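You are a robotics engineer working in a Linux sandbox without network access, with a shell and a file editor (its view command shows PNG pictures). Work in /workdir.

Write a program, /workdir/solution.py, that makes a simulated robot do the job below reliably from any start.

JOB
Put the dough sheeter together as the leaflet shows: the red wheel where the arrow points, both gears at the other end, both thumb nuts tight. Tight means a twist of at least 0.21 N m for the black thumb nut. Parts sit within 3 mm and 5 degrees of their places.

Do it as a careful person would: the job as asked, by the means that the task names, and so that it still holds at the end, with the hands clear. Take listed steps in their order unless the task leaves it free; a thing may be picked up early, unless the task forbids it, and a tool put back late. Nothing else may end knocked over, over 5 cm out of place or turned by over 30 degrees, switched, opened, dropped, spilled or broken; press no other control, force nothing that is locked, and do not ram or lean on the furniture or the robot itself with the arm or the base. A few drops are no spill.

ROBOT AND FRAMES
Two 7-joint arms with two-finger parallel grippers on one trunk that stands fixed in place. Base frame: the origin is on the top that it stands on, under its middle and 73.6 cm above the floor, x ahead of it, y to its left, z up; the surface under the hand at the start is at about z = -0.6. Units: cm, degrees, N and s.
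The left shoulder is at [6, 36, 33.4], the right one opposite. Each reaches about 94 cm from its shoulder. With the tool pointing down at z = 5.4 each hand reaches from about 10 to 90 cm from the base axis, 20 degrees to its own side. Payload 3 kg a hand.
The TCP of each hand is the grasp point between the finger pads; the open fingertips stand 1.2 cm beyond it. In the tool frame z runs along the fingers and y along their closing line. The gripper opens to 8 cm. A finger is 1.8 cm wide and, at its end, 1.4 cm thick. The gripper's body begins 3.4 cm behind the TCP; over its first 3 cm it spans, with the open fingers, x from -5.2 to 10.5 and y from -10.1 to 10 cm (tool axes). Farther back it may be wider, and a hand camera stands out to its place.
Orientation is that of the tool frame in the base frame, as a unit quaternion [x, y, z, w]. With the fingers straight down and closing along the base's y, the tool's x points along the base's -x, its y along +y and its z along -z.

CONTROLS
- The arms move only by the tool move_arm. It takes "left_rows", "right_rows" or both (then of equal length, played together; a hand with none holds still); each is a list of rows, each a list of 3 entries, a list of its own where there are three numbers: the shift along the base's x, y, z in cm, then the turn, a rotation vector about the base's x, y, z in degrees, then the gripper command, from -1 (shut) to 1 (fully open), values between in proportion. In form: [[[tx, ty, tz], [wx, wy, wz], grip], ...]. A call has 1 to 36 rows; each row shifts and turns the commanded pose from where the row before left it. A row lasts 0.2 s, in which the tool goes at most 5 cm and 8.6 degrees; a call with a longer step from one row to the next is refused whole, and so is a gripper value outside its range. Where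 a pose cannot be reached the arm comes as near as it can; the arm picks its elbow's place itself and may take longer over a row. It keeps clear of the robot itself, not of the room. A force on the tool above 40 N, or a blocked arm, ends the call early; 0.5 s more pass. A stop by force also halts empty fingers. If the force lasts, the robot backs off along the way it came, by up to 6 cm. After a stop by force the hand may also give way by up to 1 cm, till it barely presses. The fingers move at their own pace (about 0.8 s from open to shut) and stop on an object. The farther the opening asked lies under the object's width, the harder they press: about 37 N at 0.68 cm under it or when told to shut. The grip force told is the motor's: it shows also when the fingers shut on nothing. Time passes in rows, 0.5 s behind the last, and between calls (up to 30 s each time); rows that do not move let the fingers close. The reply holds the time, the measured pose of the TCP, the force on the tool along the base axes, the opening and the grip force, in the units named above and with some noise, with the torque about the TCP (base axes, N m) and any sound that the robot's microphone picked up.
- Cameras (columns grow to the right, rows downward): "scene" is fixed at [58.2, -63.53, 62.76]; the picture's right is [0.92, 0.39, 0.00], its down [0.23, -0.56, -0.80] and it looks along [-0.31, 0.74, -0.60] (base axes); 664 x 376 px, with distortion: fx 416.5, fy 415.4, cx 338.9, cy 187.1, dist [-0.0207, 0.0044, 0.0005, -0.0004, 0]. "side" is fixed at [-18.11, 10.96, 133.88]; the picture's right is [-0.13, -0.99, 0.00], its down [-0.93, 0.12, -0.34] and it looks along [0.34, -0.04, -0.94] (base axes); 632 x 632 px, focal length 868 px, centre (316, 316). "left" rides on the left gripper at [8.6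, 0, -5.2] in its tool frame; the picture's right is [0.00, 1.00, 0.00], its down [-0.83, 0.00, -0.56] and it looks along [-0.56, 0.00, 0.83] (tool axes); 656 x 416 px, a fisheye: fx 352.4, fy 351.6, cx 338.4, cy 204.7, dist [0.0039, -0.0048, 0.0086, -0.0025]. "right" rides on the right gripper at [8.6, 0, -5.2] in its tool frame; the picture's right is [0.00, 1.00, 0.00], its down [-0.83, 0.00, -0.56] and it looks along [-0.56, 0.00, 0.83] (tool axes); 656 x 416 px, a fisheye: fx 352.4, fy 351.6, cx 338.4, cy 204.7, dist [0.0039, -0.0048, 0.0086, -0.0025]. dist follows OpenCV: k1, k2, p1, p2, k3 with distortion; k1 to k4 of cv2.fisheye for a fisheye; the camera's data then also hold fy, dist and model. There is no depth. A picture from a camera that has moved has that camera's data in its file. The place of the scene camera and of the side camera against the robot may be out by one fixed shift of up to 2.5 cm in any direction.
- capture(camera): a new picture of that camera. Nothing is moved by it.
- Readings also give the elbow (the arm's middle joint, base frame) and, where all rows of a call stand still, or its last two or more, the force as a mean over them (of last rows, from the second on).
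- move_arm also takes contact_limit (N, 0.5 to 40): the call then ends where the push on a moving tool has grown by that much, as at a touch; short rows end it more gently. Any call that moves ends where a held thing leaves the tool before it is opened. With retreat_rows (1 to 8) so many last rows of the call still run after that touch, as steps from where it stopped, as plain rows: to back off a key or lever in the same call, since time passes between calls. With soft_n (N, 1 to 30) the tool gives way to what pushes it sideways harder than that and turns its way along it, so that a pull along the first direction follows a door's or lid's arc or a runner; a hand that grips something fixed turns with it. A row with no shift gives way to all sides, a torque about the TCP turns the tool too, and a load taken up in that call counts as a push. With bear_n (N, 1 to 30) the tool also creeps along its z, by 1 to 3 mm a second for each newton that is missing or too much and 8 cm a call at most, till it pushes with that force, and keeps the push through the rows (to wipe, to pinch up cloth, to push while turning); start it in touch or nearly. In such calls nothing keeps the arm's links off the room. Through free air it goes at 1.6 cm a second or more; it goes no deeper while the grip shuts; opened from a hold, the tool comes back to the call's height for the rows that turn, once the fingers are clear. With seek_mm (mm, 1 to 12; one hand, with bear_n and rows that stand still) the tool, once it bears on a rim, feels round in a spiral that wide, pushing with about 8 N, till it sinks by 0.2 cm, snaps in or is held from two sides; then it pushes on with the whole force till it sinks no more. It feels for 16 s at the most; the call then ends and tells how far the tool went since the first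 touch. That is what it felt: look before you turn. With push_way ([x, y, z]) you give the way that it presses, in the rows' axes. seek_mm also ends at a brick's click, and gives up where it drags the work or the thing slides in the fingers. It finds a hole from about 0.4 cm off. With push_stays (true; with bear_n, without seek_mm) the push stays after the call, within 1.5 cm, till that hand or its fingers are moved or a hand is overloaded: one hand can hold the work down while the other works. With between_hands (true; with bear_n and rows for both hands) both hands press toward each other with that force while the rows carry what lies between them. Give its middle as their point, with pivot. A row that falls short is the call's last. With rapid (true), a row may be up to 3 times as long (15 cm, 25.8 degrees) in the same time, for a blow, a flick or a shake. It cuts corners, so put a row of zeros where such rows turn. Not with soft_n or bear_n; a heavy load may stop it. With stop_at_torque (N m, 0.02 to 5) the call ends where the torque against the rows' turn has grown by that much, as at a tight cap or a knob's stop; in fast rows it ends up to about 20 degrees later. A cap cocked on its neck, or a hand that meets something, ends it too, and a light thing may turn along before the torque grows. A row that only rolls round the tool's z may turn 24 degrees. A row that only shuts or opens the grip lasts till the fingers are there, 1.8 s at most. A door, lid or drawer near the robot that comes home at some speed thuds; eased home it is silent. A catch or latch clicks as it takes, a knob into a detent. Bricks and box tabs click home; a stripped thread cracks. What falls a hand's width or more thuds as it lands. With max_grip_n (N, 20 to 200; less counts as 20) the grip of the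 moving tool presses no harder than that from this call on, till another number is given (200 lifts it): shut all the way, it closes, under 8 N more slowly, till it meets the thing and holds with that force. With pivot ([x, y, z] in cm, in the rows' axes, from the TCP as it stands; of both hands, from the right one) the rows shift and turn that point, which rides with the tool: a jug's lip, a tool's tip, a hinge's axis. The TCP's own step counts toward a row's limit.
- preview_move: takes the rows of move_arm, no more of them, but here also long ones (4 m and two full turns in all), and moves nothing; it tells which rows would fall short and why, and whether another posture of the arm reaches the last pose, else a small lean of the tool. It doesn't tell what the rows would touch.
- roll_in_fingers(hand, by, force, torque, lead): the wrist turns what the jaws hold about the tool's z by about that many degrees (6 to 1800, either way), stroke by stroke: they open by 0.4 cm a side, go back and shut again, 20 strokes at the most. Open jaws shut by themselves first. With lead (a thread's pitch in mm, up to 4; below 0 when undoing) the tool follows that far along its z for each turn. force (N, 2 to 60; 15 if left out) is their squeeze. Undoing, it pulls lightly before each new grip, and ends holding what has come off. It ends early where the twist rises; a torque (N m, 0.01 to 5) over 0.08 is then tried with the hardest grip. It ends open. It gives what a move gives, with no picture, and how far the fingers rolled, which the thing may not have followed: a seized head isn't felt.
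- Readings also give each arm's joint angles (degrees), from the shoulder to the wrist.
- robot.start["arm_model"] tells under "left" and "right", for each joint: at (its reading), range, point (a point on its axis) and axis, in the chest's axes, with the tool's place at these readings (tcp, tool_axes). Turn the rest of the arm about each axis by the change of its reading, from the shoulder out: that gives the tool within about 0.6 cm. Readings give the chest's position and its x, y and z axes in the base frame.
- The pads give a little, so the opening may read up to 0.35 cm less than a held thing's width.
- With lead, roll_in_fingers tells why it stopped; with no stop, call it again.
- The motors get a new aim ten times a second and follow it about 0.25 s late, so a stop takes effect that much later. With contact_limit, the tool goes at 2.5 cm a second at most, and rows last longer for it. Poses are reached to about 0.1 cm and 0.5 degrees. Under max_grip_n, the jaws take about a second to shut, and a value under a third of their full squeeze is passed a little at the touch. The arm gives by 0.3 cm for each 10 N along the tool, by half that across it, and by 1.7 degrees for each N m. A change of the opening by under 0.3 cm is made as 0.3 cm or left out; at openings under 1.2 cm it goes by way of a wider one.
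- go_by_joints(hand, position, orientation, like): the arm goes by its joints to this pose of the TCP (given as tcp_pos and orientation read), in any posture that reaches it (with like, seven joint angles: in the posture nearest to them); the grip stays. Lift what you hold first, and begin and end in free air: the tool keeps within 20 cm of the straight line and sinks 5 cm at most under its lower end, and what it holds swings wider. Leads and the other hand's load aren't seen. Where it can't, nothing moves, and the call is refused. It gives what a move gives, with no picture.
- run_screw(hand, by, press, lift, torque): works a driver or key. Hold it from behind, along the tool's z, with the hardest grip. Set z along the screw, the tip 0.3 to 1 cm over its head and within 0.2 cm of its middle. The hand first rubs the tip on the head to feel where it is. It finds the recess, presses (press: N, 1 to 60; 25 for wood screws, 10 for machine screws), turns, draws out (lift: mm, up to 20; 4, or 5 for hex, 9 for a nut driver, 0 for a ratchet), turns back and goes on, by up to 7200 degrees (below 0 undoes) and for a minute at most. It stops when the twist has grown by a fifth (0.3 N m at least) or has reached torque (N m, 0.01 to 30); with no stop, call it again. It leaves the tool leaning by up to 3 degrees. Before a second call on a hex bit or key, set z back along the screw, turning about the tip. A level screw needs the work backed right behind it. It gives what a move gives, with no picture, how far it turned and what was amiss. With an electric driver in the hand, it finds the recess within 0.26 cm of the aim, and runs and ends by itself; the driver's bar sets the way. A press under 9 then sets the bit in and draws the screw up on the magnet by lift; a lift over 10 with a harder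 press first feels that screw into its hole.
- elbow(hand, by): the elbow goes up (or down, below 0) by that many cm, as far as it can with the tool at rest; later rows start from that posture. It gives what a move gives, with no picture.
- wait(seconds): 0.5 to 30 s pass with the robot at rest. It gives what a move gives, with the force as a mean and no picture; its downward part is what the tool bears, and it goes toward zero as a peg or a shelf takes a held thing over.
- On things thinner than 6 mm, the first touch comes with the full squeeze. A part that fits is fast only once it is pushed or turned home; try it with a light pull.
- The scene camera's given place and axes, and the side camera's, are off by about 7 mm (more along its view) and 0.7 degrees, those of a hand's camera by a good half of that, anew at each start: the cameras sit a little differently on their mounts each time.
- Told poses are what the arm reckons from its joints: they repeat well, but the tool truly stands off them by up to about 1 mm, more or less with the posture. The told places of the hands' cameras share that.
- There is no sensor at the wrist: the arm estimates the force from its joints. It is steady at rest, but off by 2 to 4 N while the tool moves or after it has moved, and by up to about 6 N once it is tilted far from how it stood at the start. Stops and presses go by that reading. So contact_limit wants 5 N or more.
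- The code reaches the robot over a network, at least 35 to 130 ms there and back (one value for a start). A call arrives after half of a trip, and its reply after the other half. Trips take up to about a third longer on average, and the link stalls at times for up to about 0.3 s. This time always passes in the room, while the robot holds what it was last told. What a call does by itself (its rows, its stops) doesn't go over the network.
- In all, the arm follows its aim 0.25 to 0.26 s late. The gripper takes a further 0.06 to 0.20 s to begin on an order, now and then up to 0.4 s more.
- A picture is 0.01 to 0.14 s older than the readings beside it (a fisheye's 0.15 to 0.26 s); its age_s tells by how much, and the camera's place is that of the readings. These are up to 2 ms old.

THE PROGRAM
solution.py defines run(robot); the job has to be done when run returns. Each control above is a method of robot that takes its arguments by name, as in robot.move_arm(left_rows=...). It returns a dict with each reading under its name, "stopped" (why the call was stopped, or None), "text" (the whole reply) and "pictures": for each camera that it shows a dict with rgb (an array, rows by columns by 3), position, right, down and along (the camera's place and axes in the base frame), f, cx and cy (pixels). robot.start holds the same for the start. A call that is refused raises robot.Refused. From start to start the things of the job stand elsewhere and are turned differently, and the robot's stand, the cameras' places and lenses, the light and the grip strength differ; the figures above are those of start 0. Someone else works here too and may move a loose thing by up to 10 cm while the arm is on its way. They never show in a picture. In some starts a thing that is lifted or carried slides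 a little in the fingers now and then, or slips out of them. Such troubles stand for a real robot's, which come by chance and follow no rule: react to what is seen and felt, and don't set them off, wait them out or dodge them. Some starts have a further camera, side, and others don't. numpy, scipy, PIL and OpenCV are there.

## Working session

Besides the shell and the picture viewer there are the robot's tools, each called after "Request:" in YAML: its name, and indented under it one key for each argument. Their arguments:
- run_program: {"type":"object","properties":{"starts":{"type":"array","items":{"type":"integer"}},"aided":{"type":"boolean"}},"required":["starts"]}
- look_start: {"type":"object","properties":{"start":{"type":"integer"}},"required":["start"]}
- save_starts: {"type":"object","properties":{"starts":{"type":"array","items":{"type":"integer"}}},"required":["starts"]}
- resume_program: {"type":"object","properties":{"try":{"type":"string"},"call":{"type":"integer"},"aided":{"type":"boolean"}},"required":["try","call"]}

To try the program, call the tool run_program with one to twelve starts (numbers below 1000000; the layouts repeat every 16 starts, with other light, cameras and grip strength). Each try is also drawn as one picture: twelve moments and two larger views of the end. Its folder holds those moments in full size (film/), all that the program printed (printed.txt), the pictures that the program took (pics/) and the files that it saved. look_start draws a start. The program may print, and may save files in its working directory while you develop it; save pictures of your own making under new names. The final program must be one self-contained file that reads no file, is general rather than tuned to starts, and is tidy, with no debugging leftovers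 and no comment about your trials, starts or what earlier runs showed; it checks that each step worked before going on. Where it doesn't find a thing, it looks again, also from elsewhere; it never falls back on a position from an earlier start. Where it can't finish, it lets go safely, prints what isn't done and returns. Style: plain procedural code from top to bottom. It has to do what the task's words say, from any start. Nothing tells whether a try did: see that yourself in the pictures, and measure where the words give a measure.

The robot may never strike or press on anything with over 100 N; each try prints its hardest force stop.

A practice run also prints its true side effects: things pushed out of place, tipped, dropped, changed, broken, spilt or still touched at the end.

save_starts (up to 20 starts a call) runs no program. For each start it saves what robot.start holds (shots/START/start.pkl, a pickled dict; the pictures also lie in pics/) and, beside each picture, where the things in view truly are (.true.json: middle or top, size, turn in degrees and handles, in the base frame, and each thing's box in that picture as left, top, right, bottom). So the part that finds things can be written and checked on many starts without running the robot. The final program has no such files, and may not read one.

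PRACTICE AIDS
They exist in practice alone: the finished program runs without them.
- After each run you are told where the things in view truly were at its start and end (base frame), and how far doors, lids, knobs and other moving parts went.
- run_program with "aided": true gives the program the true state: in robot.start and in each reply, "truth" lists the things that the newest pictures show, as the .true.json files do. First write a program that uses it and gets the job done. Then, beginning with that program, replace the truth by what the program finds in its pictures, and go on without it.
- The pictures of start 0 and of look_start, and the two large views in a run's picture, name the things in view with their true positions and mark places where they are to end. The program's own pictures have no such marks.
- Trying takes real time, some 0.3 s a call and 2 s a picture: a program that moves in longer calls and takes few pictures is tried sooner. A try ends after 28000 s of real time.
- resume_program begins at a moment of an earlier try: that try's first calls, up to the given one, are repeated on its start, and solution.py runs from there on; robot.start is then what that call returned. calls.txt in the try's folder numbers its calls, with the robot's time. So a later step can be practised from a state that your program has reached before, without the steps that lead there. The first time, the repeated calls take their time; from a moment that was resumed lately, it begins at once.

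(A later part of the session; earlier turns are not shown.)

```bash
cd /workdir && cat src/j_work.py
```

```text
# ---------------------------------------------------------------- taking and laying down

TOUCH = 7


def creep(job, hand, target, limit=TOUCH):
    """Goes to a pose, the last of the way slowly, and stops at a touch; tells whether it got there."""
    way = target[:3, 3] - job['aim'][hand][:3, 3]
    if np.linalg.norm(way) > 3.5 and not glide(job, hand, shifted(target, -2 * unit(way)), step=0.5, contact_limit=limit):
        return False
    return glide(job, hand, target, step=0.2, contact_limit=limit)


def rise(job, hand, height):
    return glide(job, hand, shifted(job['aim'][hand], Z * height), step=0.7)


def still_there(job, hand, thing):
    """Corrects a part's pose by a picture from where the hand is; tells whether the part shows there."""
    view = take_view(job, hand)
    at, share = fit_thing(job, [view], thing, thing['pose'], (0.3, 0.3, 0.01, 0.1, 0.1, 2), (9, 6, 4, 2))
    match = colour_match(job, [view], thing, at)
    debug('still there', view['name'], round(share, 2), match and round(match, 2), at[:3, 3] - thing['pose'][:3, 3], round(angle_between(at, thing['pose']), 1))
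    if match is None:
        return True
    if share + 0.1 * match < max(0.3, 0.47 - 0.03 * thing['tries']) or distance(at, thing['pose']) > 0.7:
        return False
    thing['pose'] = at
    return True


def find_seat(job, view, spread):
    """Corrects how the held part sits in the hand, and searches wider if it has slid."""
    held = job['held']
    thing, pads = held['thing'], view['tool'] @ pose((0, 0, 0.4))
    start = view['tool'] @ held['seat']
    at, share = fit_thing(job, [view], thing, start, spread, (10, 6, 4, 3, 2), pads)
    if 0 < share < 0.8 * held['share']:
        debug('seat doubtful', round(share, 2))
        for pitch in (0, -4, 4, -9, 9, -16, 16, -25, 25):
            for slide in ((0, 0), (0, 0.4), (0.4, 0), (-0.4, 0), (0, 0.9), (0, -0.4), (0, -0.9)):
                guess = pads @ nudge(np.array([slide[0], 0, slide[1], 0, pitch, 0.0])) @ inverse(pads) @ start
                trial = fit_thing(job, [view], thing, guess, (0.3, 0.1, 0.3, 1, 5, 1), (16, 10, 6, 4, 3, 2), pads)
                at, share = max((at, share), (trial[0], trial[1] - 0.04), key=lambda fit: fit[1])
            if share > 0.85 * held['share']:
                break
    debug('seat', view['name'], round(share, 2), (inverse(pads) @ at @ inverse(start) @ pads)[:3, 3], rotation_vector((inverse(pads) @ at @ inverse(start) @ pads)[:3, :3]))
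    if share > 0.25:
        held['seat'], held['share'], thing['pose'] = inverse(view['tool']) @ at, share, at


def take(job, thing, plan):
    """Picks a part up; tells whether the hand now holds it in free air."""
    hand, grip = plan['hand'], inverse(thing['pose']) @ plan['tool']
    take_turn(job, hand)
    job['busy'], back = hand, pose((0, 0, -plan['back']))
    job['tried'].append((plan['tool'], 4))
    if not travel(job, hand, plan['joints'], surroundings(job, hand)):
        job['tried'].append((plan['tool'], 16))
        return False
    set_opening(job, hand, plan['opening'])
    if not still_there(job, hand, thing):
        return False
    there = creep(job, hand, shifted(thing['pose'] @ grip @ back, 3 * Z)) and still_there(job, hand, thing)
    lying = thing['pose']
    for station in [shifted(lying @ grip @ back, 3 * Z), lying @ grip @ back] + [lying @ grip] * (plan['back'] > 0):
        there = there and creep(job, hand, station)
    off = inverse(tool_now(job, hand)) @ lying @ grip
    debug('take', hand, there, off[:3, 3])
    if there:
        set_opening(job, hand, 0)
        debug('closed', opening_now(job, hand), round(plan['grip']['width'], 2), job['reply'][hand + '_wrist_force'], job['reply'][hand + '_grasp_force'])
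        if abs(opening_now(job, hand) - plan['grip']['width']) < (0.3 if plan['grip']['exact'] else 0.9):
            seat = nudge(np.r_[off[:3, 3] * (1, 0, 1) - Y * plan.get('aside', 0), rotation_vector(off[:3, :3]) * Y]) @ inverse(grip)
            job['held'] = {'hand': hand, 'thing': thing, 'seat': seat, 'opening': opening_now(job, hand), 'share': 0.45,
                           'origin': {**plan, 'at': lying, 'tool': lying @ grip}}
            if creep(job, hand, shifted(job['aim'][hand], Z), 30) and rise(job, hand, plan['height'] - 1):
                debug('lifted', opening_now(job, hand), job['reply'][hand + '_wrist_force'], job['reply'][hand + '_moment'])
                find_seat(job, take_view(job, hand), (0.05, 0.1, 0.05, 0.5, 1, 0.5) if plan['grip']['exact'] else (0.3, 0.3, 0.3, 8, 8, 8))
                return True
            creep(job, hand, lying @ grip, 15)
            job['held'], thing['pose'] = None, lying
        set_opening(job, hand, plan['opening'])
    job['tried'].append((plan['tool'], 16))
    out = job['aim'][hand] @ back
    glide(job, hand, out, shifted(out, Z * max(1, plan['tool'][2, 3] + plan['height'] - out[2, 3])), step=0.5, contact_limit=25)
    return False


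def drag(job, thing, plan):
    """Reaches in over a part, presses a fingertip lightly on it and draws it back the same way."""
    hand, grip = plan['hand'], inverse(thing['pose']) @ plan['tool']
    take_turn(job, hand)
    job['tried'].append((plan['tool'], 6))
    if not travel(job, hand, plan['joints'], surroundings(job, hand)):
        return
    set_opening(job, hand, 8)
    end = shifted(plan['tool'], plan['pull'] + HOVER * Z)
    if creep(job, hand, shifted(end, 2 * Z)) and still_there(job, hand, thing) and creep(job, hand, end):
        tool = thing['pose'] @ grip
        if creep(job, hand, shifted(tool, HOVER * Z)):
            creep(job, hand, shifted(tool, -0.5 * Z))
            debug('drag touch', tool_now(job, hand)[:3, 3] - tool[:3, 3], job['reply'][hand + '_wrist_force'], take_view(job, hand)['name'])
        if distance(job['aim'][hand], tool) < 0.55:
            glide(job, hand, shifted(job['aim'][hand], -0.2 * Z), step=0.1)
            debug('drag pressed', tool_now(job, hand)[:3, 3] - tool[:3, 3], job['reply'][hand + '_wrist_force'])
            glide(job, hand, shifted(job['aim'][hand], plan['pull']), step=0.2, contact_limit=14)
            debug('dragged', tool_now(job, hand)[:3, 3] - tool[:3, 3], job['reply'][hand + '_wrist_force'], take_view(job, hand)['name'])
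            thing['pose'] = shifted(thing['pose'], (tool_now(job, hand)[:3, 3] - tool[:3, 3]) * (1, 1, 0))
        glide(job, hand, shifted(job['aim'][hand], Z * (end[2, 3] - job['aim'][hand][2, 3])), end, step=0.3)
    rise(job, hand, plan['tool'][2, 3] + plan['height'] - job['aim'][hand][2, 3])


def let_go(job, height):
    held, job['held'] = job['held'], None
    set_opening(job, held['hand'], loosened(held['opening']))
    rise(job, held['hand'], height)


def hand_over(job):
    """Turns the held part over by passing it to the other hand, if a way is found."""
    held = job['held']
    giver, taker, thing = held['hand'], OTHER[held['hand']], held['thing']
    for taking, width in ways_to_pass(job, thing, held['seat'], held['opening'])[:4]:
        meeting = plan_meeting(job, giver, taking)
        if meeting and travel(job, giver, meeting[0], surroundings(job, giver)):
            break
    else:
        return
    debug('meeting', meeting, taking[:3, 3], taking[:3, 2], width)
    grip = inverse(held['seat']) @ taking
    set_opening(job, taker, loosened(width, 1.6))
    if travel(job, taker, meeting[1], surroundings(job, taker)):
        find_seat(job, take_view(job, giver), (0.1, 0.1, 0.1, 1, 2, 1))
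        tool = thing['pose'] @ grip
        steady(job, taker, tool @ pose(-3 * Z))
        debug('facing', take_view(job, taker)['name'], (inverse(tool_now(job, taker)) @ tool)[:3, 3])
        if creep(job, taker, tool):
            set_opening(job, taker, 0)
        debug('passing', opening_now(job, taker), (inverse(tool_now(job, taker)) @ tool)[:3, 3], job['reply'][taker + '_wrist_force'], take_view(job, taker)['name'])
        if abs(opening_now(job, taker) - width) < 0.5:
            held.update(hand=taker, seat=inverse(grip), opening=opening_now(job, taker), share=0.45, origin=None)
        free = OTHER[held['hand']]
        set_opening(job, free, loosened(max(opening_now(job, free), width * (free == taker)), 1.2))
        glide(job, free, job['aim'][free] @ pose(-STAND_OFF * Z), step=0.5, contact_limit=15)
    take_turn(job, held['hand'])
    find_seat(job, take_view(job, held['hand']), (0.3, 0.3, 0.3, 4, 4, 4))


def lay_down(job):
    """Lays the held part on a free spot of the table, or else back where it was."""
    held = job['held']
    hand, thing = held['hand'], held['thing']
    scene = surroundings(job, hand)
    for plan in (plan_laying_down(job, hand, scene, thing, held['seat'], held['opening']), held['origin']):
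        if plan and travel(job, hand, plan['joints'], scene):
            for limit in (8, 12):
                if job['aim'][hand][2, 3] > plan['tool'][2, 3] + 0.25:
                    creep(job, hand, shifted(plan['tool'], -0.3 * Z), limit)
            debug('laid', plan['at'][:3, 3], tool_now(job, hand)[:3, 3] - plan['tool'][:3, 3])
            let_go(job, plan['height'])
            thing['pose'] = plan['at']
            return
    raise RuntimeError('there is no place to lay the ' + thing['kind'] + ' down')


# ---------------------------------------------------------------- fitting

# How far over its place a part first meets the frame; rollers and blocks meet the top of the slots.
ENTRIES = {'bridge': STUD_TOP - UPRIGHT_TOP, 'nut': STUD_TOP - UPRIGHT_TOP - BRIDGE_THICKNESS, 'plate': PIN_TOP - PIN_POST_TOP}


def sight_in(job, local):
    """From a picture of the held part over the frame, the tool's pose that puts the part at a pose in the frame."""
    held, frame = job['held'], job['frame']
    view = take_view(job, held['hand'])
    find_seat(job, view, (0.03, 0.05, 0.03, 0.3, 0.5, 0.3))
    about = frame['pose'] @ pose(local[:3, 3])
    at, share = fit_thing(job, [view], frame, frame['pose'], (0.2, 0.2, 0.03, 0.05, 0.05, 0.5), (6, 4, 3, 2), about)
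    debug('frame', view['name'], round(share, 2), (inverse(about) @ at @ pose(local[:3, 3]))[:3, 3], rotation_vector((inverse(about) @ at)[:3, :3]))
    if share > 0.25:
        held['frame'] = at
    return held.get('frame', frame['pose']) @ local @ inverse(held['seat'])


def steady(job, hand, target):
    """Brings the tool to a pose, making up for the sag of the arm and the stick of its joints."""
    creep(job, hand, target, 10)
    for _ in range(3):
        now = tool_now(job, hand)
        off = np.r_[target[:3, 3] - now[:3, 3], rotation_vector(target[:3, :3] @ now[:3, :3].T)]
        if job['reply']['stopped'] or np.linalg.norm(off * (1, 1, 0.3, 0.05, 0.05, 0.15)) < 0.045:
            break
        aim = job['aim'][hand]
        glide(job, hand, pose(aim[:3, 3] + 0.6 * off[:3], nudge(0.6 * off)[:3, :3] @ aim[:3, :3]))


def push_home(job, tool, short, entry):
    """Lowers the held part till the tool is nearly at a pose, a little aside if it catches; tells whether it went in."""
    hand = job['held']['hand']
    start = job['aim'][hand]
    depth = tool_now(job, hand)[2, 3] - tool[2, 3] - (short or -0.2)
    for aside in [(0, 0), (0, 0.12), (0, -0.12), (0.12, 0), (-0.12, 0)]:
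        over = shifted(start, job['frame']['pose'][:3, :2] @ aside)
        glide(job, hand, over, step=0.5)
        glide(job, hand, shifted(over, -Z * depth), step=0.2, contact_limit=12)
        debug('push', aside, tool_now(job, hand)[:3, 3] - tool[:3, 3], job['reply'][hand + '_wrist_force'], job['reply'][hand + '_moment'], take_view(job, hand)['name'])
        if tool_now(job, hand)[2, 3] - tool[2, 3] < short + min(0.5, 0.5 * entry):
            return True
        glide(job, hand, over, step=0.5)
    return False


def put_in(job, goal):
    """Takes the held part to its place and lets it go there; tells whether it went in."""
    held = job['held']
    hand, thing = held['hand'], held['thing']
    scene = surroundings(job, hand)
    for _, tool, short in ways_in(job, scene, thing, goal, [held['seat']], held['opening'])[0][:6]:
        height = free_height(scene, tool, scene['cover'], 3)
        joints = posture_over(job, hand, scene, tool, height)
        if joints is not None and travel(job, hand, joints, scene):
            break
    else:
        return False
    local = inverse(job['frame']['pose']) @ tool @ held['seat']
    entry = ENTRIES.get(thing['kind'], UPRIGHT_TOP + 1.1 - local[2, 3] / thing['scale']) * thing['scale']
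    debug('put in', thing['kind'], 'height', height, 'entry', round(entry, 2), 'short', short, 'tilt', round(slant(-tool[:3, 2])), joints)
    for _ in range(2):
        creep(job, hand, shifted(sight_in(job, local), Z * (entry + 0.5)), 10)
        tool = sight_in(job, local)
        steady(job, hand, shifted(tool, Z * (entry + 0.5)))
        if start_thread(job, goal, entry) if thing['kind'] == 'nut' else push_home(job, tool, short, entry):
            break
        rise(job, hand, tool[2, 3] + height - job['aim'][hand][2, 3])
    else:
        return False
    if thing['kind'] == 'nut':
        run_down(job, goal)
        rise(job, hand, height + 2)
    else:
        let_go(job, height - short)
    thing['pose'] = job['frame']['pose'] @ local
    return True


# ---------------------------------------------------------------- the thumb nuts

PITCH_MM = 1.25
# Twists in N m: the one asked for, and with margins for the arm's estimate, where rolling and where tightening ends.
TIGHT, FIRM, SNUG = 0.21, 0.27, 0.36


def wrist_roll(job, hand):
    """How far the wrist is turned clockwise from the middle of its range."""
    arm = job['arms'][hand]
    return (joints_now(job, hand)[6] - arm['range'][6].mean()) * np.sign(arm['axis'][6] @ arm['tool'][:3, 2])


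def bear_down(job, degrees, **options):
    """Pushes the held nut down lightly while turning it clockwise about its own axis."""
    held = job['held']
    hand, count = held['hand'], max(2, int(np.ceil(abs(degrees) / 8)))
    rows = [[[0, 0, 0], [0, 0, -degrees / count], -1]] * count
    if degrees:
        options['pivot'] = (held['thing']['pose'][:3, 3] - tool_now(job, hand)[:3, 3]).tolist()
    take_reply(job, hand, job['robot'].move_arm(**{hand + '_rows': rows}, bear_n=6, **options))
    debug('bear', round(degrees), held['thing']['pose'][:3, 3], job['reply'][hand + '_wrist_force'], job['reply'][hand + '_moment'], job['reply']['stopped'])


def start_thread(job, goal, entry):
    """Sets the held nut on its stud and gives it a first turn; tells whether it has sunk on to the thread."""
    hand, thing = job['held']['hand'], job['held']['thing']
    glide(job, hand, shifted(job['aim'][hand], -1.2 * Z), step=0.1, contact_limit=6)
    debug('touch', thing['pose'][:3, 3] - goal[:3, 3])
    for seeking in (False, True):
        if seeking:
            bear_down(job, 0, seek_mm=3)
        if wrist_roll(job, hand) > -80:
            bear_down(job, -95 - wrist_roll(job, hand))
        bear_down(job, 200)
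        find_seat(job, take_view(job, hand), (0.1, 0.1, 0.4, 1, 1, 1))
        if thing['pose'][2, 3] < goal[2, 3] + entry - 0.3:
            return True
    return False


def tighten(job, hand):
    """Twists the nut between the fingers a little at a time; gives the twist that it bore, or None if it is gone."""
    opening, roll, twists = opening_now(job, hand), wrist_roll(job, hand), []
    glide(job, hand, job['aim'][hand] @ pose(axes=turn(Z, np.clip(roll, -120, 20) - roll - 4)))
    glide(job, hand, job['aim'][hand] @ pose(axes=turn(Z, 4)), job['aim'][hand] @ pose(axes=turn(Z, 6)))
    idle = job['reply'][hand + '_moment'][2]
    set_opening(job, hand, 0)
    while opening_now(job, hand) > opening / 2 and len(twists) < 24 and sum(twist > SNUG for twist in twists) < 3:
        glide(job, hand, job['aim'][hand] @ pose(axes=turn(Z, 2)))
        twists.append(job['reply'][hand + '_moment'][2] - idle)
    debug('twists', idle, np.array(twists))
    borne = sorted(twists)[-3] if len(twists) >= 3 else None
    if borne is not None and TIGHT < borne <= SNUG:
        # The pads slip round the nut; they bite harder in a brisk turn.
        take_reply(job, hand, job['robot'].move_arm(**{hand + '_rows': [[[0, 0, 0], [0, 0, -20], -1]] * 3}))
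        debug('brisk', job['reply'][hand + '_moment'], job['reply'][hand + '_wrist_force'])
    set_opening(job, hand, opening)
    return borne


def centre_on(job, hand, place, opening):
    """Sets the open fingers squarely round the nut.

    The hand and the elbow wander while the wrist makes its strokes; if they have gone far, the arm sets out anew.
    """
    scene, joints = surroundings(job, hand), joints_now(job, hand)
    astray = np.linalg.norm(tool_now(job, hand)[:2, 3] - place[:2]) > 0.28
    if astray or abs(joints[2]) > 45 or arm_room(job, hand, joints[None], scene, with_hand=False)[0] < 3:
        rise(job, hand, place[2] + 5 - job['aim'][hand][2, 3])
        targets = [pose(place + 5 * Z, axes) for axes in spun([DOWN], range(0, 360, 45))]
        any(travel(job, hand, joints, scene) for joints, _ in clear_postures(job, hand, targets, scene, 1.0))
    set_opening(job, hand, opening)
    steady(job, hand, pose(place, turn(Z, heading(-job['aim'][hand][:3, 0])) @ DOWN))
    return np.linalg.norm(tool_now(job, hand)[:3, 3] - place) < 0.3


def nut_height(job, hand, thing, goal, reckoned):
    """How far over its place a picture shows the nut on its stud, or else what was reckoned."""
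    view = take_view(job, hand)
    at, share = max((fit_thing(job, [view], thing, shifted(goal, Z * guess), (0.05, 0.05, 0.3, 0.3, 0.3, 0.01), (10, 7, 5, 3, 2))
                     for guess in (reckoned, 0, 0.3, 0.6)), key=lambda fit: fit[1])
    debug('nut height', view['name'], round(reckoned, 2), round(share, 2), at[:3, 3] - goal[:3, 3])
    return max(0, at[2, 3] - goal[2, 3] if share > 0.33 else reckoned)


def run_down(job, goal):
    """Screws the nut that the hand has started down on to the bridge, till two twists in a row find it tight."""
    held, job['held'] = job['held'], None
    hand, thing, opening = held['hand'], held['thing'], held['opening'] + 1
    over, proofs = max(0.6, thing['pose'][2, 3] - goal[2, 3]), 0
    set_opening(job, hand, opening)
    for _ in range(18):
        if not centre_on(job, hand, goal[:3, 3] + Z * (over + 1), opening):
            continue
        degrees = min(720, 200 + 3600 * over / PITCH_MM)
        take_reply(job, hand, job['robot'].roll_in_fingers(hand=hand, by=degrees, force=18, torque=FIRM, lead=PITCH_MM))
        job['grip'][hand] = opening_now(job, hand) / 4 - 1
        resisted = 'twist' in (job['reply']['stopped'] or '')
        debug('rolled', round(degrees), job['reply']['fingers rolled'], job['reply']['stopped'], tool_now(job, hand)[:3, 3] - goal[:3, 3], opening_now(job, hand), joints_now(job, hand))
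        over = nut_height(job, hand, thing, goal, over - job['reply']['fingers rolled'] * PITCH_MM / 3600)
        if over < (0.35 if resisted else 0.01) and centre_on(job, hand, goal[:3, 3] + Z * (over + 1), opening):
            twist = tighten(job, hand)
            proofs = proofs + 1 + resisted if twist and twist > TIGHT else 0
            thing['tight'] = proofs >= 2
            if thing['tight'] or twist is None:
                return
    rise(job, hand, 6)
    raise RuntimeError('a thumb nut does not come tight')


# ---------------------------------------------------------------- the steps

def goal_of(job, place):
    return job['frame']['pose'] @ pose(np.multiply(place, job['frame']['scale']))


def is_fitted(job, kind, place):
    return any(thing['placed'] and thing['kind'] == kind and distance(thing['pose'], goal_of(job, place)) < 1
               for thing in job['things'])


def sits_after_all(job, hand, thing, goal):
    """Whether a part that was last seen at its place, or over it, proves to sit there. A nut has to be tight, too."""
    if goal is None or np.linalg.norm(thing['pose'][:2, 3] - goal[:2, 3]) > 1 or not thing.get('tight', thing['kind'] != 'nut'):
        return False
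    thing['pose'] = min((goal @ pose(axes=symmetry) for symmetry in SYMMETRIES[thing['kind']]),
                        key=lambda at: angle_between(at, thing['pose']))
    return seated(job, hand, thing)


def find_dropped(job, goal):
    """After a slip: frees the hand and looks where the part has come to lie."""
    held, job['held'] = job['held'], None
    hand, thing = held['hand'], held['thing']
    print('The', thing['kind'], 'slipped out of the fingers; looking for it.')
    set_opening(job, hand, loosened(held['opening']))
    rise(job, hand, max(2, 24 + table_height(job) - job['aim'][hand][2, 3]))
    if not sits_after_all(job, hand, thing, goal):
        find_again(job, thing)


def handle(job, thing, goal=None):
    """One attempt to fit a part; with no goal, or no grip that serves, to lay it on a better spot."""
    thing['tries'] += 1
    if goal is not None and distance(thing['pose'], goal) < 2 and sits_after_all(job, hands_for(job, goal[:3, 3])[0], thing, goal):
        return
    if not inspect(job, thing):
        return find_again(job, thing)
    for neighbour in burdens(job, thing):
        if neighbour['tries'] <= thing['tries']:
            return handle(job, neighbour)
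    plan = (goal is not None and plan_fitting(job, thing, goal)) or plan_shifting(job, thing)
    if not plan:
        for hand in hands_for(job, thing['pose'][:3, 3]) if size_of(thing) < 3 else ():
            plan = plan_dragging(job, hand, thing)
            if plan:
                return drag(job, thing, plan)
        for neighbour in blockers(job, thing):
            if neighbour['tries'] <= thing['tries']:
                return handle(job, neighbour)
        debug('no plan', thing['kind'])
        return None
    debug('plan', thing['kind'], plan['hand'], 'exact' if 'ways' in plan['grip'] else 'shift', round(plan['cost'], 1), 'tilt', round(slant(-plan['tool'][:3, 2])), plan['grip']['tool'][:3, 3], round(plan['opening'], 1), plan['height'], plan['back'])
    try:
        if take(job, thing, plan):
            if 'ways' in plan['grip'] and put_in(job, goal):
                seated(job, plan['hand'], thing)
            else:
                if resting_cost(job, thing, job['held']['seat'], job['held']['opening']) is None:
                    hand_over(job)
                lay_down(job)
    except InterruptedError:
        find_dropped(job, goal)


def fit_part(job, kind, name, place):
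    """One step of the leaflet."""
    goal = goal_of(job, place)
    for _ in range(14):
        if is_fitted(job, kind, place):
            return
        checkpoint(job)
        if not loose_parts(job, kind):
            look_for(job, kind)
        if not loose_parts(job, kind):
            raise RuntimeError('the ' + name + ' was not found')
        thing = min(loose_parts(job, kind), key=lambda part: 15 * part['tries'] + 40 * len(burdens(job, part))
                    + distance(part['pose'], goal) - 100 * (distance(part['pose'], goal) < 3))
        handle(job, thing, goal)
    if not is_fitted(job, kind, place):
        raise RuntimeError('the ' + name + ' could not be fitted')


def clear_the_frame(job):
    """Moves the parts away that lie on the frame's base or that the rollers would lock in."""
    for _ in range(24):
        checkpoint(job)
        crowding = [thing for thing in loose_parts(job) if crowds_the_frame(job, thing) and thing['tries'] < 9]
        debug('crowding', [(thing['kind'], thing['pose'][:3, 3]) for thing in crowding])
        if not crowding:
            return
        handle(job, min(crowding, key=lambda thing: thing['tries']))
```

```bash
cd /workdir && cat src/k_run.py; cat final.py; cat dbg.py; cat an.sh; cat build.sh
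```

```text
# ---------------------------------------------------------------- the job

def begin(robot):
    """All that the program keeps track of. Till the room is seen, its bounds are drawn close."""
    job = {'robot': robot, 'reply': robot.start, 'things': [], 'held': None, 'chance': np.random.default_rng(0),
           'arms': {hand: make_arm(robot.start, hand) for hand in HANDS}, 'grip': dict.fromkeys(HANDS, 1.0),
           'hand points': group_points(HAND_BODY, 2.2), 'robot points': group_points(ROBOT_FIXED + KEEP_CLEAR, 1.0),
           'body gauge': make_gauge(HAND_BODY, (-6.3, 0, -20.1), (12.1, 11.6, -2.2)),
           'finger gauge': make_gauge([(pose(), finger_solids(0)[3:])], (-2.2, -1.2, -4.5), (2.3, 3.8, 2.4)),
           'bounds': np.array([[0, 0, -1, -28], [1, 0, 0, 66], [0, 1, 0, 52], [0, -1, 0, 52.0]]),
           'views': [], 'white': {}, 'wood': {}, 'tried': [], 'vain': [], 'busy': None}
    job['aim'] = {hand: tool_now(job, hand) for hand in HANDS}
    job['told mounts'] = {hand: inverse(job['aim'][hand]) @ make_view(robot.start['pictures'][hand], hand, pose(), 8)['tool']
                          for hand in HANDS}
    job['mounts'] = dict(job['told mounts'])
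    return job


def learn_the_room(job):
    """Finds the frame, the walls and the leaflet, and how the cameras sit on the hands."""
    for spread in (0, 4, 4):
        job['views'] += survey(job, spread)
        for hand in HANDS:
            set_white(job, hand)
        if find_frame(job):
            break
        job['things'] = []
    else:
        raise RuntimeError('the frame was not found')
    wood = from_above(job, job['views'], ['wood'], table_height(job), job['things'])['wood']
    find_walls(job, wood)
    find_leaflet(job, wood)
    job['leaflet'] = job['things'][-1]
    near = [view for hand in HANDS for view in look_round(job, hand, job['frame'], 4, 27)]
    calibrate(job, near + best_views(job, job['views'], job['frame'], 12), (8, 5, 4, 3, 2, 2))
    debug('near', job['frame']['pose'][:3, 3], heading(job['frame']['pose'][:3, 0]), job['frame']['scale'], [(inverse(job['told mounts'][h]) @ job['mounts'][h])[:3, 3] for h in HANDS])
    job['bounds'][0, 3] = -table_height(job)
    job['views'] += near
    job['grips'] = {kind: make_grips(job, kind) for kind in KINDS}


def take_stock(job):
    """Finds all the parts, and goes nearer to those that are in doubt."""
    for kind in KINDS:
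        add_parts(job, job['views'], kind, search_region(job))
    find_stands(job)
    for kind in list(KINDS) * 2:
        for thing in loose_parts(job, kind):
            if thing['worth'] < 0.8 * KINDS[kind]['sure'] and not inspect(job, thing):
                forget(job, thing)
        if missing(job, kind):
            look_for(job, kind)


def follow_the_arrow(job):
    """Turns the frame's x to where the arrow points."""
    views = job.pop('views')[-8:]
    for hand in HANDS * 2:
        if abs(read_arrow(job, views)) > 2.5:
            break
        views += look_round(job, hand, job['frame'], 3, 23)
    if read_arrow(job, views) < 0:
        job['frame']['pose'] = job['frame']['pose'] @ pose(axes=turn(Z, 180))


def look_over(job):
    """A last look at the parts that the bridge doesn't lock in; one that has left its place counts as loose again."""
    views = [view for hand in HANDS for view in look_round(job, hand, job['frame'], 3, 27)]
    for thing in job['things']:
        if thing['placed'] and thing['kind'] in ENTRIES:
            at, share = fit_thing(job, views, thing, thing['pose'], (0.15, 0.15, 0.4, 2, 2, 2))
            debug('last look', thing['kind'], round(share, 2), at[:3, 3] - thing['pose'][:3, 3], colour_match(job, views, thing, at))
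            if share < 0.38 or distance(at, thing['pose']) > 0.3:
                seated(job, hands_for(job, at[:3, 3])[0], thing)


def withdraw(job):
    """Lays down what is still held, and takes both hands clear."""
    try:
        if job['held']:
            lay_down(job)
    except (RuntimeError, InterruptedError):
        hand = job['held']['hand']
        job['held'], opening = None, job['held']['opening']
        creep(job, hand, shifted(job['aim'][hand], Z * (table_height(job) + 1.5 - job['aim'][hand][2, 3])), 10)
        set_opening(job, hand, loosened(opening))
        rise(job, hand, 10)
    for hand in HANDS:
        park(job, hand)


def run(robot):
    job = begin(robot)
    try:
        learn_the_room(job)
        take_stock(job)
        follow_the_arrow(job)
        clear_the_frame(job)
        for step in STEPS:
            fit_part(job, *step)
        look_over(job)
        for step in STEPS[-2:]:
            fit_part(job, *step)
    except (RuntimeError, robot.Refused) as trouble:
        print('Stopped: %s.' % trouble)
    withdraw(job)
    undone = [name for kind, name, place in STEPS if not is_fitted(job, kind, place)]
    print('Not done: %s.' % ', '.join(undone) if undone else 'The dough sheeter is put together.')
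"""final.py [out]: src/*.py without the debugging lines"""
import ast,glob,sys,builtins
src=''.join(open(f).read() for f in sorted(glob.glob('/workdir/src/*.py')))
lines=src.split('\n'); drop=set()
for n in ast.walk(ast.parse(src)):
    if isinstance(n,ast.Expr) and isinstance(n.value,ast.Call) and getattr(n.value.func,'id','') in('debug','debug_move','debug_route','keep_view','checkpoint'):
        drop|=set(range(n.lineno-1,n.end_lineno))
out='\n'.join(l for i,l in enumerate(lines) if i not in drop)
while '\n\n\n\n' in out: out=out.replace('\n\n\n\n','\n\n\n')
out=out.rstrip('\n')+'\n'
tree=ast.parse(out)
open(sys.argv[1] if len(sys.argv)>1 else '/workdir/solution.py','w').write(out)
used={n.id for n in ast.walk(tree) if isinstance(n,ast.Name) and isinstance(n.ctx,ast.Load)}
top=set()
for n in tree.body:
    if isinstance(n,ast.FunctionDef): top.add(n.name)
    elif isinstance(n,(ast.Import,ast.ImportFrom)): top|={a.asname or a.name for a in n.names}
    elif isinstance(n,ast.Assign): top|={m.id for t in n.targets for m in ast.walk(t) if isinstance(m,ast.Name)}
print('lines',out.count('\n'),'unused',top-used-{'run'})
for f in tree.body:
    if isinstance(f,ast.FunctionDef):
        st={n.id for n in ast.walk(f) if isinstance(n,ast.Name) and isinstance(n.ctx,ast.Store)}|{a.arg for a in ast.walk(f) if isinstance(a,ast.arg)}|{n.name for n in ast.walk(f) if isinstance(n,(ast.FunctionDef,ast.ExceptHandler)) and n is not f and n.name}
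        ld={n.id for n in ast.walk(f) if isinstance(n,ast.Name) and isinstance(n.ctx,ast.Load)}
        if st-ld-{'_'}: print('unused local',f.name,st-ld-{'_'})
        if ld-st-top-set(dir(builtins)): print('UNDEFINED',f.name,ld-st-top-set(dir(builtins)))
        if st&top: print('shadows',f.name,st&top)
print('long',sum(len(l)>120 for l in out.split('\n')),'over130',sum(len(l)>130 for l in out.split('\n')))


import resource as _resource, sys as _sys, pickle as _pickle, time as _time, os as _os
np.set_printoptions(precision=2, suppress=True, linewidth=200)
_T0 = _time.time()
RESUME = None
_LAST = {}


def debug(*words):
    with open('log.txt', 'a') as out:
        print('[%4.0f %4.0f]' % (_time.time() - _T0, _time.process_time()), *words, file=out)


def keep_view(job, view, picture):
    job['count'] = job.get('count', 0) + 1
    view['name'] = 'v%03d' % job['count']
    small = dict(picture)
    small['rgb'] = cv2.imencode('.png', picture['rgb'])[1]
    _pickle.dump((small, view['hand'], job['told mounts'][view['hand']], view['opening'], job['reply']['clock'],
                  {h: joints_now(job, h) for h in HANDS}), open(view['name'] + '.pkl', 'wb'))
    _pickle.dump(_state(job), open('s' + view['name'][1:] + '.pkl', 'wb'))


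def _state(job):
    state = {k: v for k, v in job.items() if k not in ('robot', 'views', 'frame views', 'body gauge', 'finger gauge', 'grips', 'reply', 'hand points', 'robot points')}
    state['reply'] = {k: v for k, v in job['reply'].items() if k != 'pictures'}
    return state


def checkpoint(job):
    job['mark'] = job.get('mark', 0) + 1
    job['reply'] = job['robot'].wait(seconds=0.5)
    debug('== checkpoint', job['mark'], 'step', sum(t['placed'] for t in job['things']), 'clock', job['reply']['clock'], 'MB', _resource.getrusage(0).ru_maxrss // 1024)
    _pickle.dump(_state(job), open('c%02d.pkl' % job['mark'], 'wb'))


_begin, _learn, _stock, _arrow, _clear = begin, learn_the_room, take_stock, follow_the_arrow, clear_the_frame


def begin(robot):
    if RESUME is None:
        return _begin(robot)
    job = {'tried': [], 'vain': [], 'done': 0, **_pickle.loads(RESUME)}
    for thing in job['things']:
        thing.setdefault('tries', 0)
        if thing['kind'] in MODELS:
            thing['model'] = MODELS[thing['kind']]
    job['bounds'][0, 3] = -table_height(job)
    if 'step' in job:
        job['done'] = job.pop('step')
    job.update({'robot': robot, 'views': [], 'hand points': group_points(HAND_BODY, 2.2), 'robot points': group_points(ROBOT_FIXED + KEEP_CLEAR, 1.0),
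                'body gauge': make_gauge(HAND_BODY, (-6.3, 0, -20.1), (12.1, 11.6, -2.2)),
                'finger gauge': make_gauge([(pose(), finger_solids(0)[3:])], (-2.2, -1.2, -4.5), (2.3, 3.8, 2.4))})
    job['grips'] = {kind: make_grips(job, kind) for kind in KINDS}
    return job


def learn_the_room(job):
    RESUME or _learn(job)


def take_stock(job):
    RESUME or _stock(job)


def follow_the_arrow(job):
    RESUME or _arrow(job)


def clear_the_frame(job):
    any(t['placed'] for t in job['things']) or _clear(job)


def debug_move(job, hand, through, aim):
    if not through:
        now, r = tool_now(job, hand), job['reply']
        debug('  !', _sys._getframe(3).f_code.co_name, _sys._getframe(2).f_code.co_name, hand, (r['stopped'] or 'short')[:110], now[:3, 3], 'off', now[:3, 3] - aim[:3, 3], round(angle_between(now, aim), 1), 'F', r[hand + '_wrist_force'], 'w', r[hand + '_gripper_width'])
    for line in job['reply']['text'].split('\n'):
        if 'sound' in line or 'heard' in line or 'thud' in line or 'crack' in line:
            debug('  sound:', line[:150])


_run = run


def run(robot):
    _run(robot)
    robot.capture(camera='scene')


def debug_route(job, hand, goal, route):
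    if not route:
        debug('no route', hand, joints_now(job, hand), goal)
#!/bin/bash
# an.sh run: oddities of all tries of a run
for d in /workdir/runs/$1_start*; do r=$(basename $d); echo "== $r plans $(grep -c '\] plan ' $d/log.txt)"; ./lg.sh $r "no route|no plan|take (left|right) False|doubtful|seated\?|brisk|meeting|push \((0|-?0.12), -?0.12\)|push \(-?0.12|left the tool|limit at| short \[|blocked" ${2:-170} | head -${3:-12}; done
#!/bin/bash
# build.sh [extra files]: src/*.py + dbg.py + extras -> solution.py
cd /workdir; cat src/*.py dbg.py "$@" > solution.py; python3 -m py_compile solution.py && echo built $(wc -l < solution.py)
```

```bash
cd /workdir && cp -r src src_ctx11 && cat ed.py && grep -n '.\{121,\}' src/*.py | grep -v "debug(" 
```

```text
import sys
def sub(f,a,b):
    p='/workdir/src/'+f if not f.startswith('/') else f; s=open(p).read()
    assert s.count(a)==1,(f,s.count(a),a[:60]); open(p,'w').write(s.replace(a,b))
def func(f,name,new):
    """replaces a top-level function"""
    import re
    p='/workdir/src/'+f; s=open(p).read()
    m=re.search(r'^def %s\(.*?(?=\n\n\n|\Z)'%name,s,re.S|re.M); assert m,name
    tail='\n' if m.end()==len(s) else ''
    if new.strip(): s=s[:m.start()]+new.strip('\n')+tail+s[m.end():]
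    else: s=s[:m.start()]+s[m.end()+3:]
    open(p,'w').write(s)
src/b_models.py:2:# A solid is a row: kind, middle, half sizes, and how much x and y taper upwards. The sheeter's parts are given at a nominal
src/b_models.py:60:                   + [solid for a in SIGNS for solid in bevelled(a * 0.995, (0.14, 1.4, 0.67), 0.16, (0.045, 0))], 0.25),
src/b_models.py:67:    'rest': model([pillar(0, 0, 0, 1.0, 9.62, 8.01)] + [pillar(a * 7.3, b * 4.56, 1.0, 3.95, 0.58, 1.9) for a, b in CORNERS]
src/b_models.py:68:                  + [pillar(a * 7.3, b * 4.56 + c * 1.5, 3.95, 5.15, 0.58, 0.4) for a, b in CORNERS for c in SIGNS], 0.4),
src/b_models.py:92:KEEP_CLEAR = [(pose(), np.array([rod_z(6, a * 36, *zone) for a in SIGNS for zone in ((0, 4.5, 8.9), (4.5, 18, 10.25))]))]
src/e_motion.py:209:    target = pose(at[:3, 3] + way * (6 + whim * chance.uniform(-3, 6)), nudge(np.r_[0, 0, 0, whim * swing])[:3, :3] @ at[:3, :3])
src/e_motion.py:225:        return all((arm_room(job, hand, way[part::4], scene) >= need[part::4]).all() for part in range(min(4, len(way))))
src/e_motion.py:320:    targets = np.array([straight @ pose(axes=turn(Z, roll)) @ inverse(job['mounts'][hand]) for roll in range(0, 360, 30)])
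src/f_find.py:7:FEET = make_thing('feet', pose(), 1.0, model([*ROBOT_FIXED[0][1], *(rod_z(6, a * 36, 14, 40, 6.2) for a in SIGNS)], 1.0))
src/f_find.py:60:    groups = [(view['tool'], finger_solids(view['opening']), 1)] + [(view['tool'] @ at, solids, 1) for at, solids in HAND_BODY[:1]]
src/f_find.py:147:            inside_distance(other['model']['solids'], apply(inverse(other['pose']), line) / other['scale']).min() < size]
src/f_find.py:185:            total[index] += maps[layer[:, None], row.clip(0, maps.shape[1] - 1), column.clip(0, maps.shape[2] - 1)].sum(0)
src/g_room.py:103:        low, high = (steps[0] + CELL * (np.array(ends) - 0.5) for ends in zip(*[(span.start, span.stop) for span in spans]))
src/g_room.py:120:    seeds += [at, striped_patch(job, filled, region & ~footprint(make_thing('board', at, 1.0, parts_board(*half)), 1))[0]]
src/h_parts.py:6:    return [turn(turn(Z, 360 * index / count)[:, 0], tilt) for tilt in tilts for index in range(count if tilt % 180 else 1)]
src/h_parts.py:18:    'wheel roller': {'count': 1, 'seeds': 3, 'sure': 0.36, 'patches': ROLLER_PATCHES + [('red', 9.3, 0.5, 2.4, 0)] * 2, 'heights': (3, 5),
src/h_parts.py:20:    'plain roller': {'count': 1, 'seeds': 3, 'sure': 0.36, 'patches': ROLLER_PATCHES + [('white', -9.1, 0.4, 1.6, 0)], 'heights': (2.5, 5),
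src/h_parts.py:22:    'bridge': {'count': 1, 'seeds': 4, 'sure': 0.48, 'patches': [('green', 0, 8, 2.5, 0.5)], 'heights': (1, 2.5), 'level': 0.5,
src/h_parts.py:25:    'plate': {'count': 2, 'seeds': 8, 'sure': 0.48, 'patches': [('white', 0, 5, 2.4, 0.7)], 'heights': (1,), 'level': 0.5,
src/h_parts.py:28:    'block': {'count': 4, 'seeds': 12, 'sure': 0.45, 'patches': [('brass', 0, 0.7, 0.7, 0.7)], 'heights': (1.7,), 'level': 0,
src/h_parts.py:32:    'nut': {'count': 2, 'seeds': 30, 'sure': 0.48, 'patches': [('black', 0, 1.0, 1.0, 0.8)], 'heights': (1.7,), 'level': 0.2,
src/h_parts.py:47:            spots = [(x + a * length, b * width, KINDS[thing['kind']]['level']) for a in (-0.8, -0.3, 0.3, 0.8) for b in (-0.7, 0.7)]
src/h_parts.py:87:    return inside_distance(other['model']['solids'], middle)[0] < (0.4 if other['kind'] in KINDS else -0.5 if other is FEET else -0.2)
src/h_parts.py:100:    """Things of a kind that the views show apart from the known things, on the table or so much over it; the likeliest first."""
src/h_parts.py:106:        peaks += [(*peak, height) for peak in map_peaks(maps, facts['patches'], facts['yaws'], facts['seeds'], 3, region)]
src/i_a_grips.py:19:         'nut': [[np.eye(3)], [turn(Y, 180)]], 'plate': [[np.eye(3)], [turn(Y, 180)]], 'bridge': [[np.eye(3)], [turn(Y, 180)]],
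src/i_a_grips.py:50:        grips = grip_family(scale, 1.38, across[:1], [(x, 0, 1.75, 1.5 * abs(x)) for x in np.arange(-2.7, 2.8, 0.9)], offsets, pitches)
src/i_a_grips.py:52:        grips += grip_family(scale, 5.88, across[:1], [(x, 0, 0.4, 4 + abs(x)) for x in (-7, -5, 0, 5, 7)], [(0, 1, 0)], around, False)
src/i_a_grips.py:56:        grips += grip_family(scale, 5.66, across, [(0, 0, 0.3, 2), (5.3, 0, 1.2, 3)], [(0, 0.5, 0), (0, 1.1, 1)], around, False)
src/i_a_grips.py:59:        grips += grip_family(scale, 2.86, across[:1], [(0, 0, 0.1, 0)], [(0, 0.3, 0), (0, 0.65, 0.5), (0, 1, 2)], around, False)
src/i_a_grips.py:90:    for along, up in [(along, 0) for along in np.arange(0, back + 0.1, 0.8)] + [(back, up) for up in (1, 2, 3.5, 5.5, 8, 11)]:
src/i_a_grips.py:128:            gaps = shaft_gaps(job, points, [shifted(tool, Z * short) for _, tool in trials], loosened(width), least=least)
src/i_a_grips.py:166:    x, y, z = (tools[:, :3, :3].transpose(0, 2, 1) @ (thinned(thing_points(thing), 0.25).T - tools[:, :3, 3:])).transpose(1, 0, 2)
src/i_a_grips.py:197:        steps = chance.normal(0, np.r_[100, (high - low)[1:]], (*shape, len(low))) * 10 ** chance.uniform(-2, -0.9, (*shape, 1))
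src/i_a_grips.py:228:                'tool': inverse(thing['pose']) @ tool @ pose(values[4] * Y), 'width': 2.6 * thing['scale'], 'exact': False}}
src/i_a_grips.py:291:        usable = [{**grip, 'cost': grip['cost'] + found[0][0], 'ways': found} for grip, found in zip(grips, ways) if found]
src/i_a_grips.py:307:    """How a part that sits so in the hand can be laid on the open table: cost, whether on a wrong face, and its pose."""
src/i_a_grips.py:327:    """Grips by which the other hand can take a part over and lay it right: its tool in the holder's axes, and the width."""
src/i_a_grips.py:329:                            + [surface_points(finger_solids(opening), 0.3) for opening in (width, loosened(width, 1.2))])
src/i_a_grips.py:360:    """A free spot for a part, best one that both arms reach: the part's pose, the tool's, and a posture over it; or None."""
src/i_a_grips.py:362:    low, tall = (cKDTree(scene['points'][(heights > least) & (heights < 22), :2], balanced_tree=False) for least in (-1, 3.5))
src/i_a_grips.py:376:                if (low.query(thinned(thing_points(thing, at), 1)[:, :2])[0].min() > 1.5 and hand_room(job, points, [tool], width + 2)[0] > 0.9
src/i_a_grips.py:423:        return (min(tall.query(end[:2])[0], wall_room(job, end + 50 * Z)) - 0.5 * min(stretch(job, hand, end) for hand in HANDS)
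src/i_a_grips.py:465:    gaps = [(tree.query(thinned(thing_points(other), 0.5))[0].min(), other) for other in loose_parts(job) if other is not thing]
src/i_a_grips.py:473:            and inside_distance(other['model']['solids'], apply(inverse(other['pose']), swept) / other['scale']).min() < -0.15]
src/i_a_grips.py:489:    outside = (np.abs(apply(inverse(frame['pose']), thing_points(thing))[:, :2]) - np.multiply((10, 8.5), frame['scale'])).max(1).min()
src/i_a_grips.py:498:    return not any(slant(-way['tool'][:3, 2]) < 35 for way in ways_to_take(job, scene, thing, job['grips'][thing['kind']]))
src/i_sight.py:23:    others = [other for other in lying_things(job, [thing]) if distance(other['pose'], pose(middle)) < span + size_of(other)]
src/i_sight.py:27:            hidden(other['model']['solids'], apply(back, eye) / other['scale'], apply(back, points + 0.4 * Z) / other['scale'])
src/i_sight.py:130:        poses = [thing['pose']] + [pose(start[:3, 3], turn(Z, heading(start[:3, 0])) @ axes) for axes in facts['attitudes']]
src/i_sight.py:141:        if match is not None and match < 0.15 and fit_thing(job, views, other, other['pose'], (0.3, 0.3, 0.3, 3, 3, 3))[1] < 0.33:
src/j_work.py:11:    if np.linalg.norm(way) > 3.5 and not glide(job, hand, shifted(target, -2 * unit(way)), step=0.5, contact_limit=limit):
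src/j_work.py:76:            seat = nudge(np.r_[off[:3, 3] * (1, 0, 1) - Y * plan.get('aside', 0), rotation_vector(off[:3, :3]) * Y]) @ inverse(grip)
src/j_work.py:81:                find_seat(job, take_view(job, hand), (0.05, 0.1, 0.05, 0.5, 1, 0.5) if plan['grip']['exact'] else (0.3, 0.3, 0.3, 8, 8, 8))
src/j_work.py:88:    glide(job, hand, out, shifted(out, Z * max(1, plan['tool'][2, 3] + plan['height'] - out[2, 3])), step=0.5, contact_limit=25)
src/j_work.py:172:ENTRIES = {'bridge': STUD_TOP - UPRIGHT_TOP, 'nut': STUD_TOP - UPRIGHT_TOP - BRIDGE_THICKNESS, 'plate': PIN_TOP - PIN_POST_TOP}
src/j_work.py:201:    """Lowers the held part till the tool is nearly at a pose, a little aside if it catches; tells whether it went in."""
src/j_work.py:329:    at, share = max((fit_thing(job, [view], thing, shifted(goal, Z * guess), (0.05, 0.05, 0.3, 0.3, 0.3, 0.01), (10, 7, 5, 3, 2))
src/j_work.py:373:    if goal is None or np.linalg.norm(thing['pose'][:2, 3] - goal[:2, 3]) > 1 or not thing.get('tight', thing['kind'] != 'nut'):
src/j_work.py:394:    if goal is not None and distance(thing['pose'], goal) < 2 and sits_after_all(job, hands_for(job, goal[:3, 3])[0], thing, goal):
src/k_run.py:15:    job['told mounts'] = {hand: inverse(job['aim'][hand]) @ make_view(robot.start['pictures'][hand], hand, pose(), 8)['tool']
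```

```bash
cd /workdir && grep -ln "pixel_rays\|\['owner'\]\|\['spots'\]" *.py src/*.py
```

```text
dev.py
solution.py
t47.py
t6.py
src/c_edges.py
```

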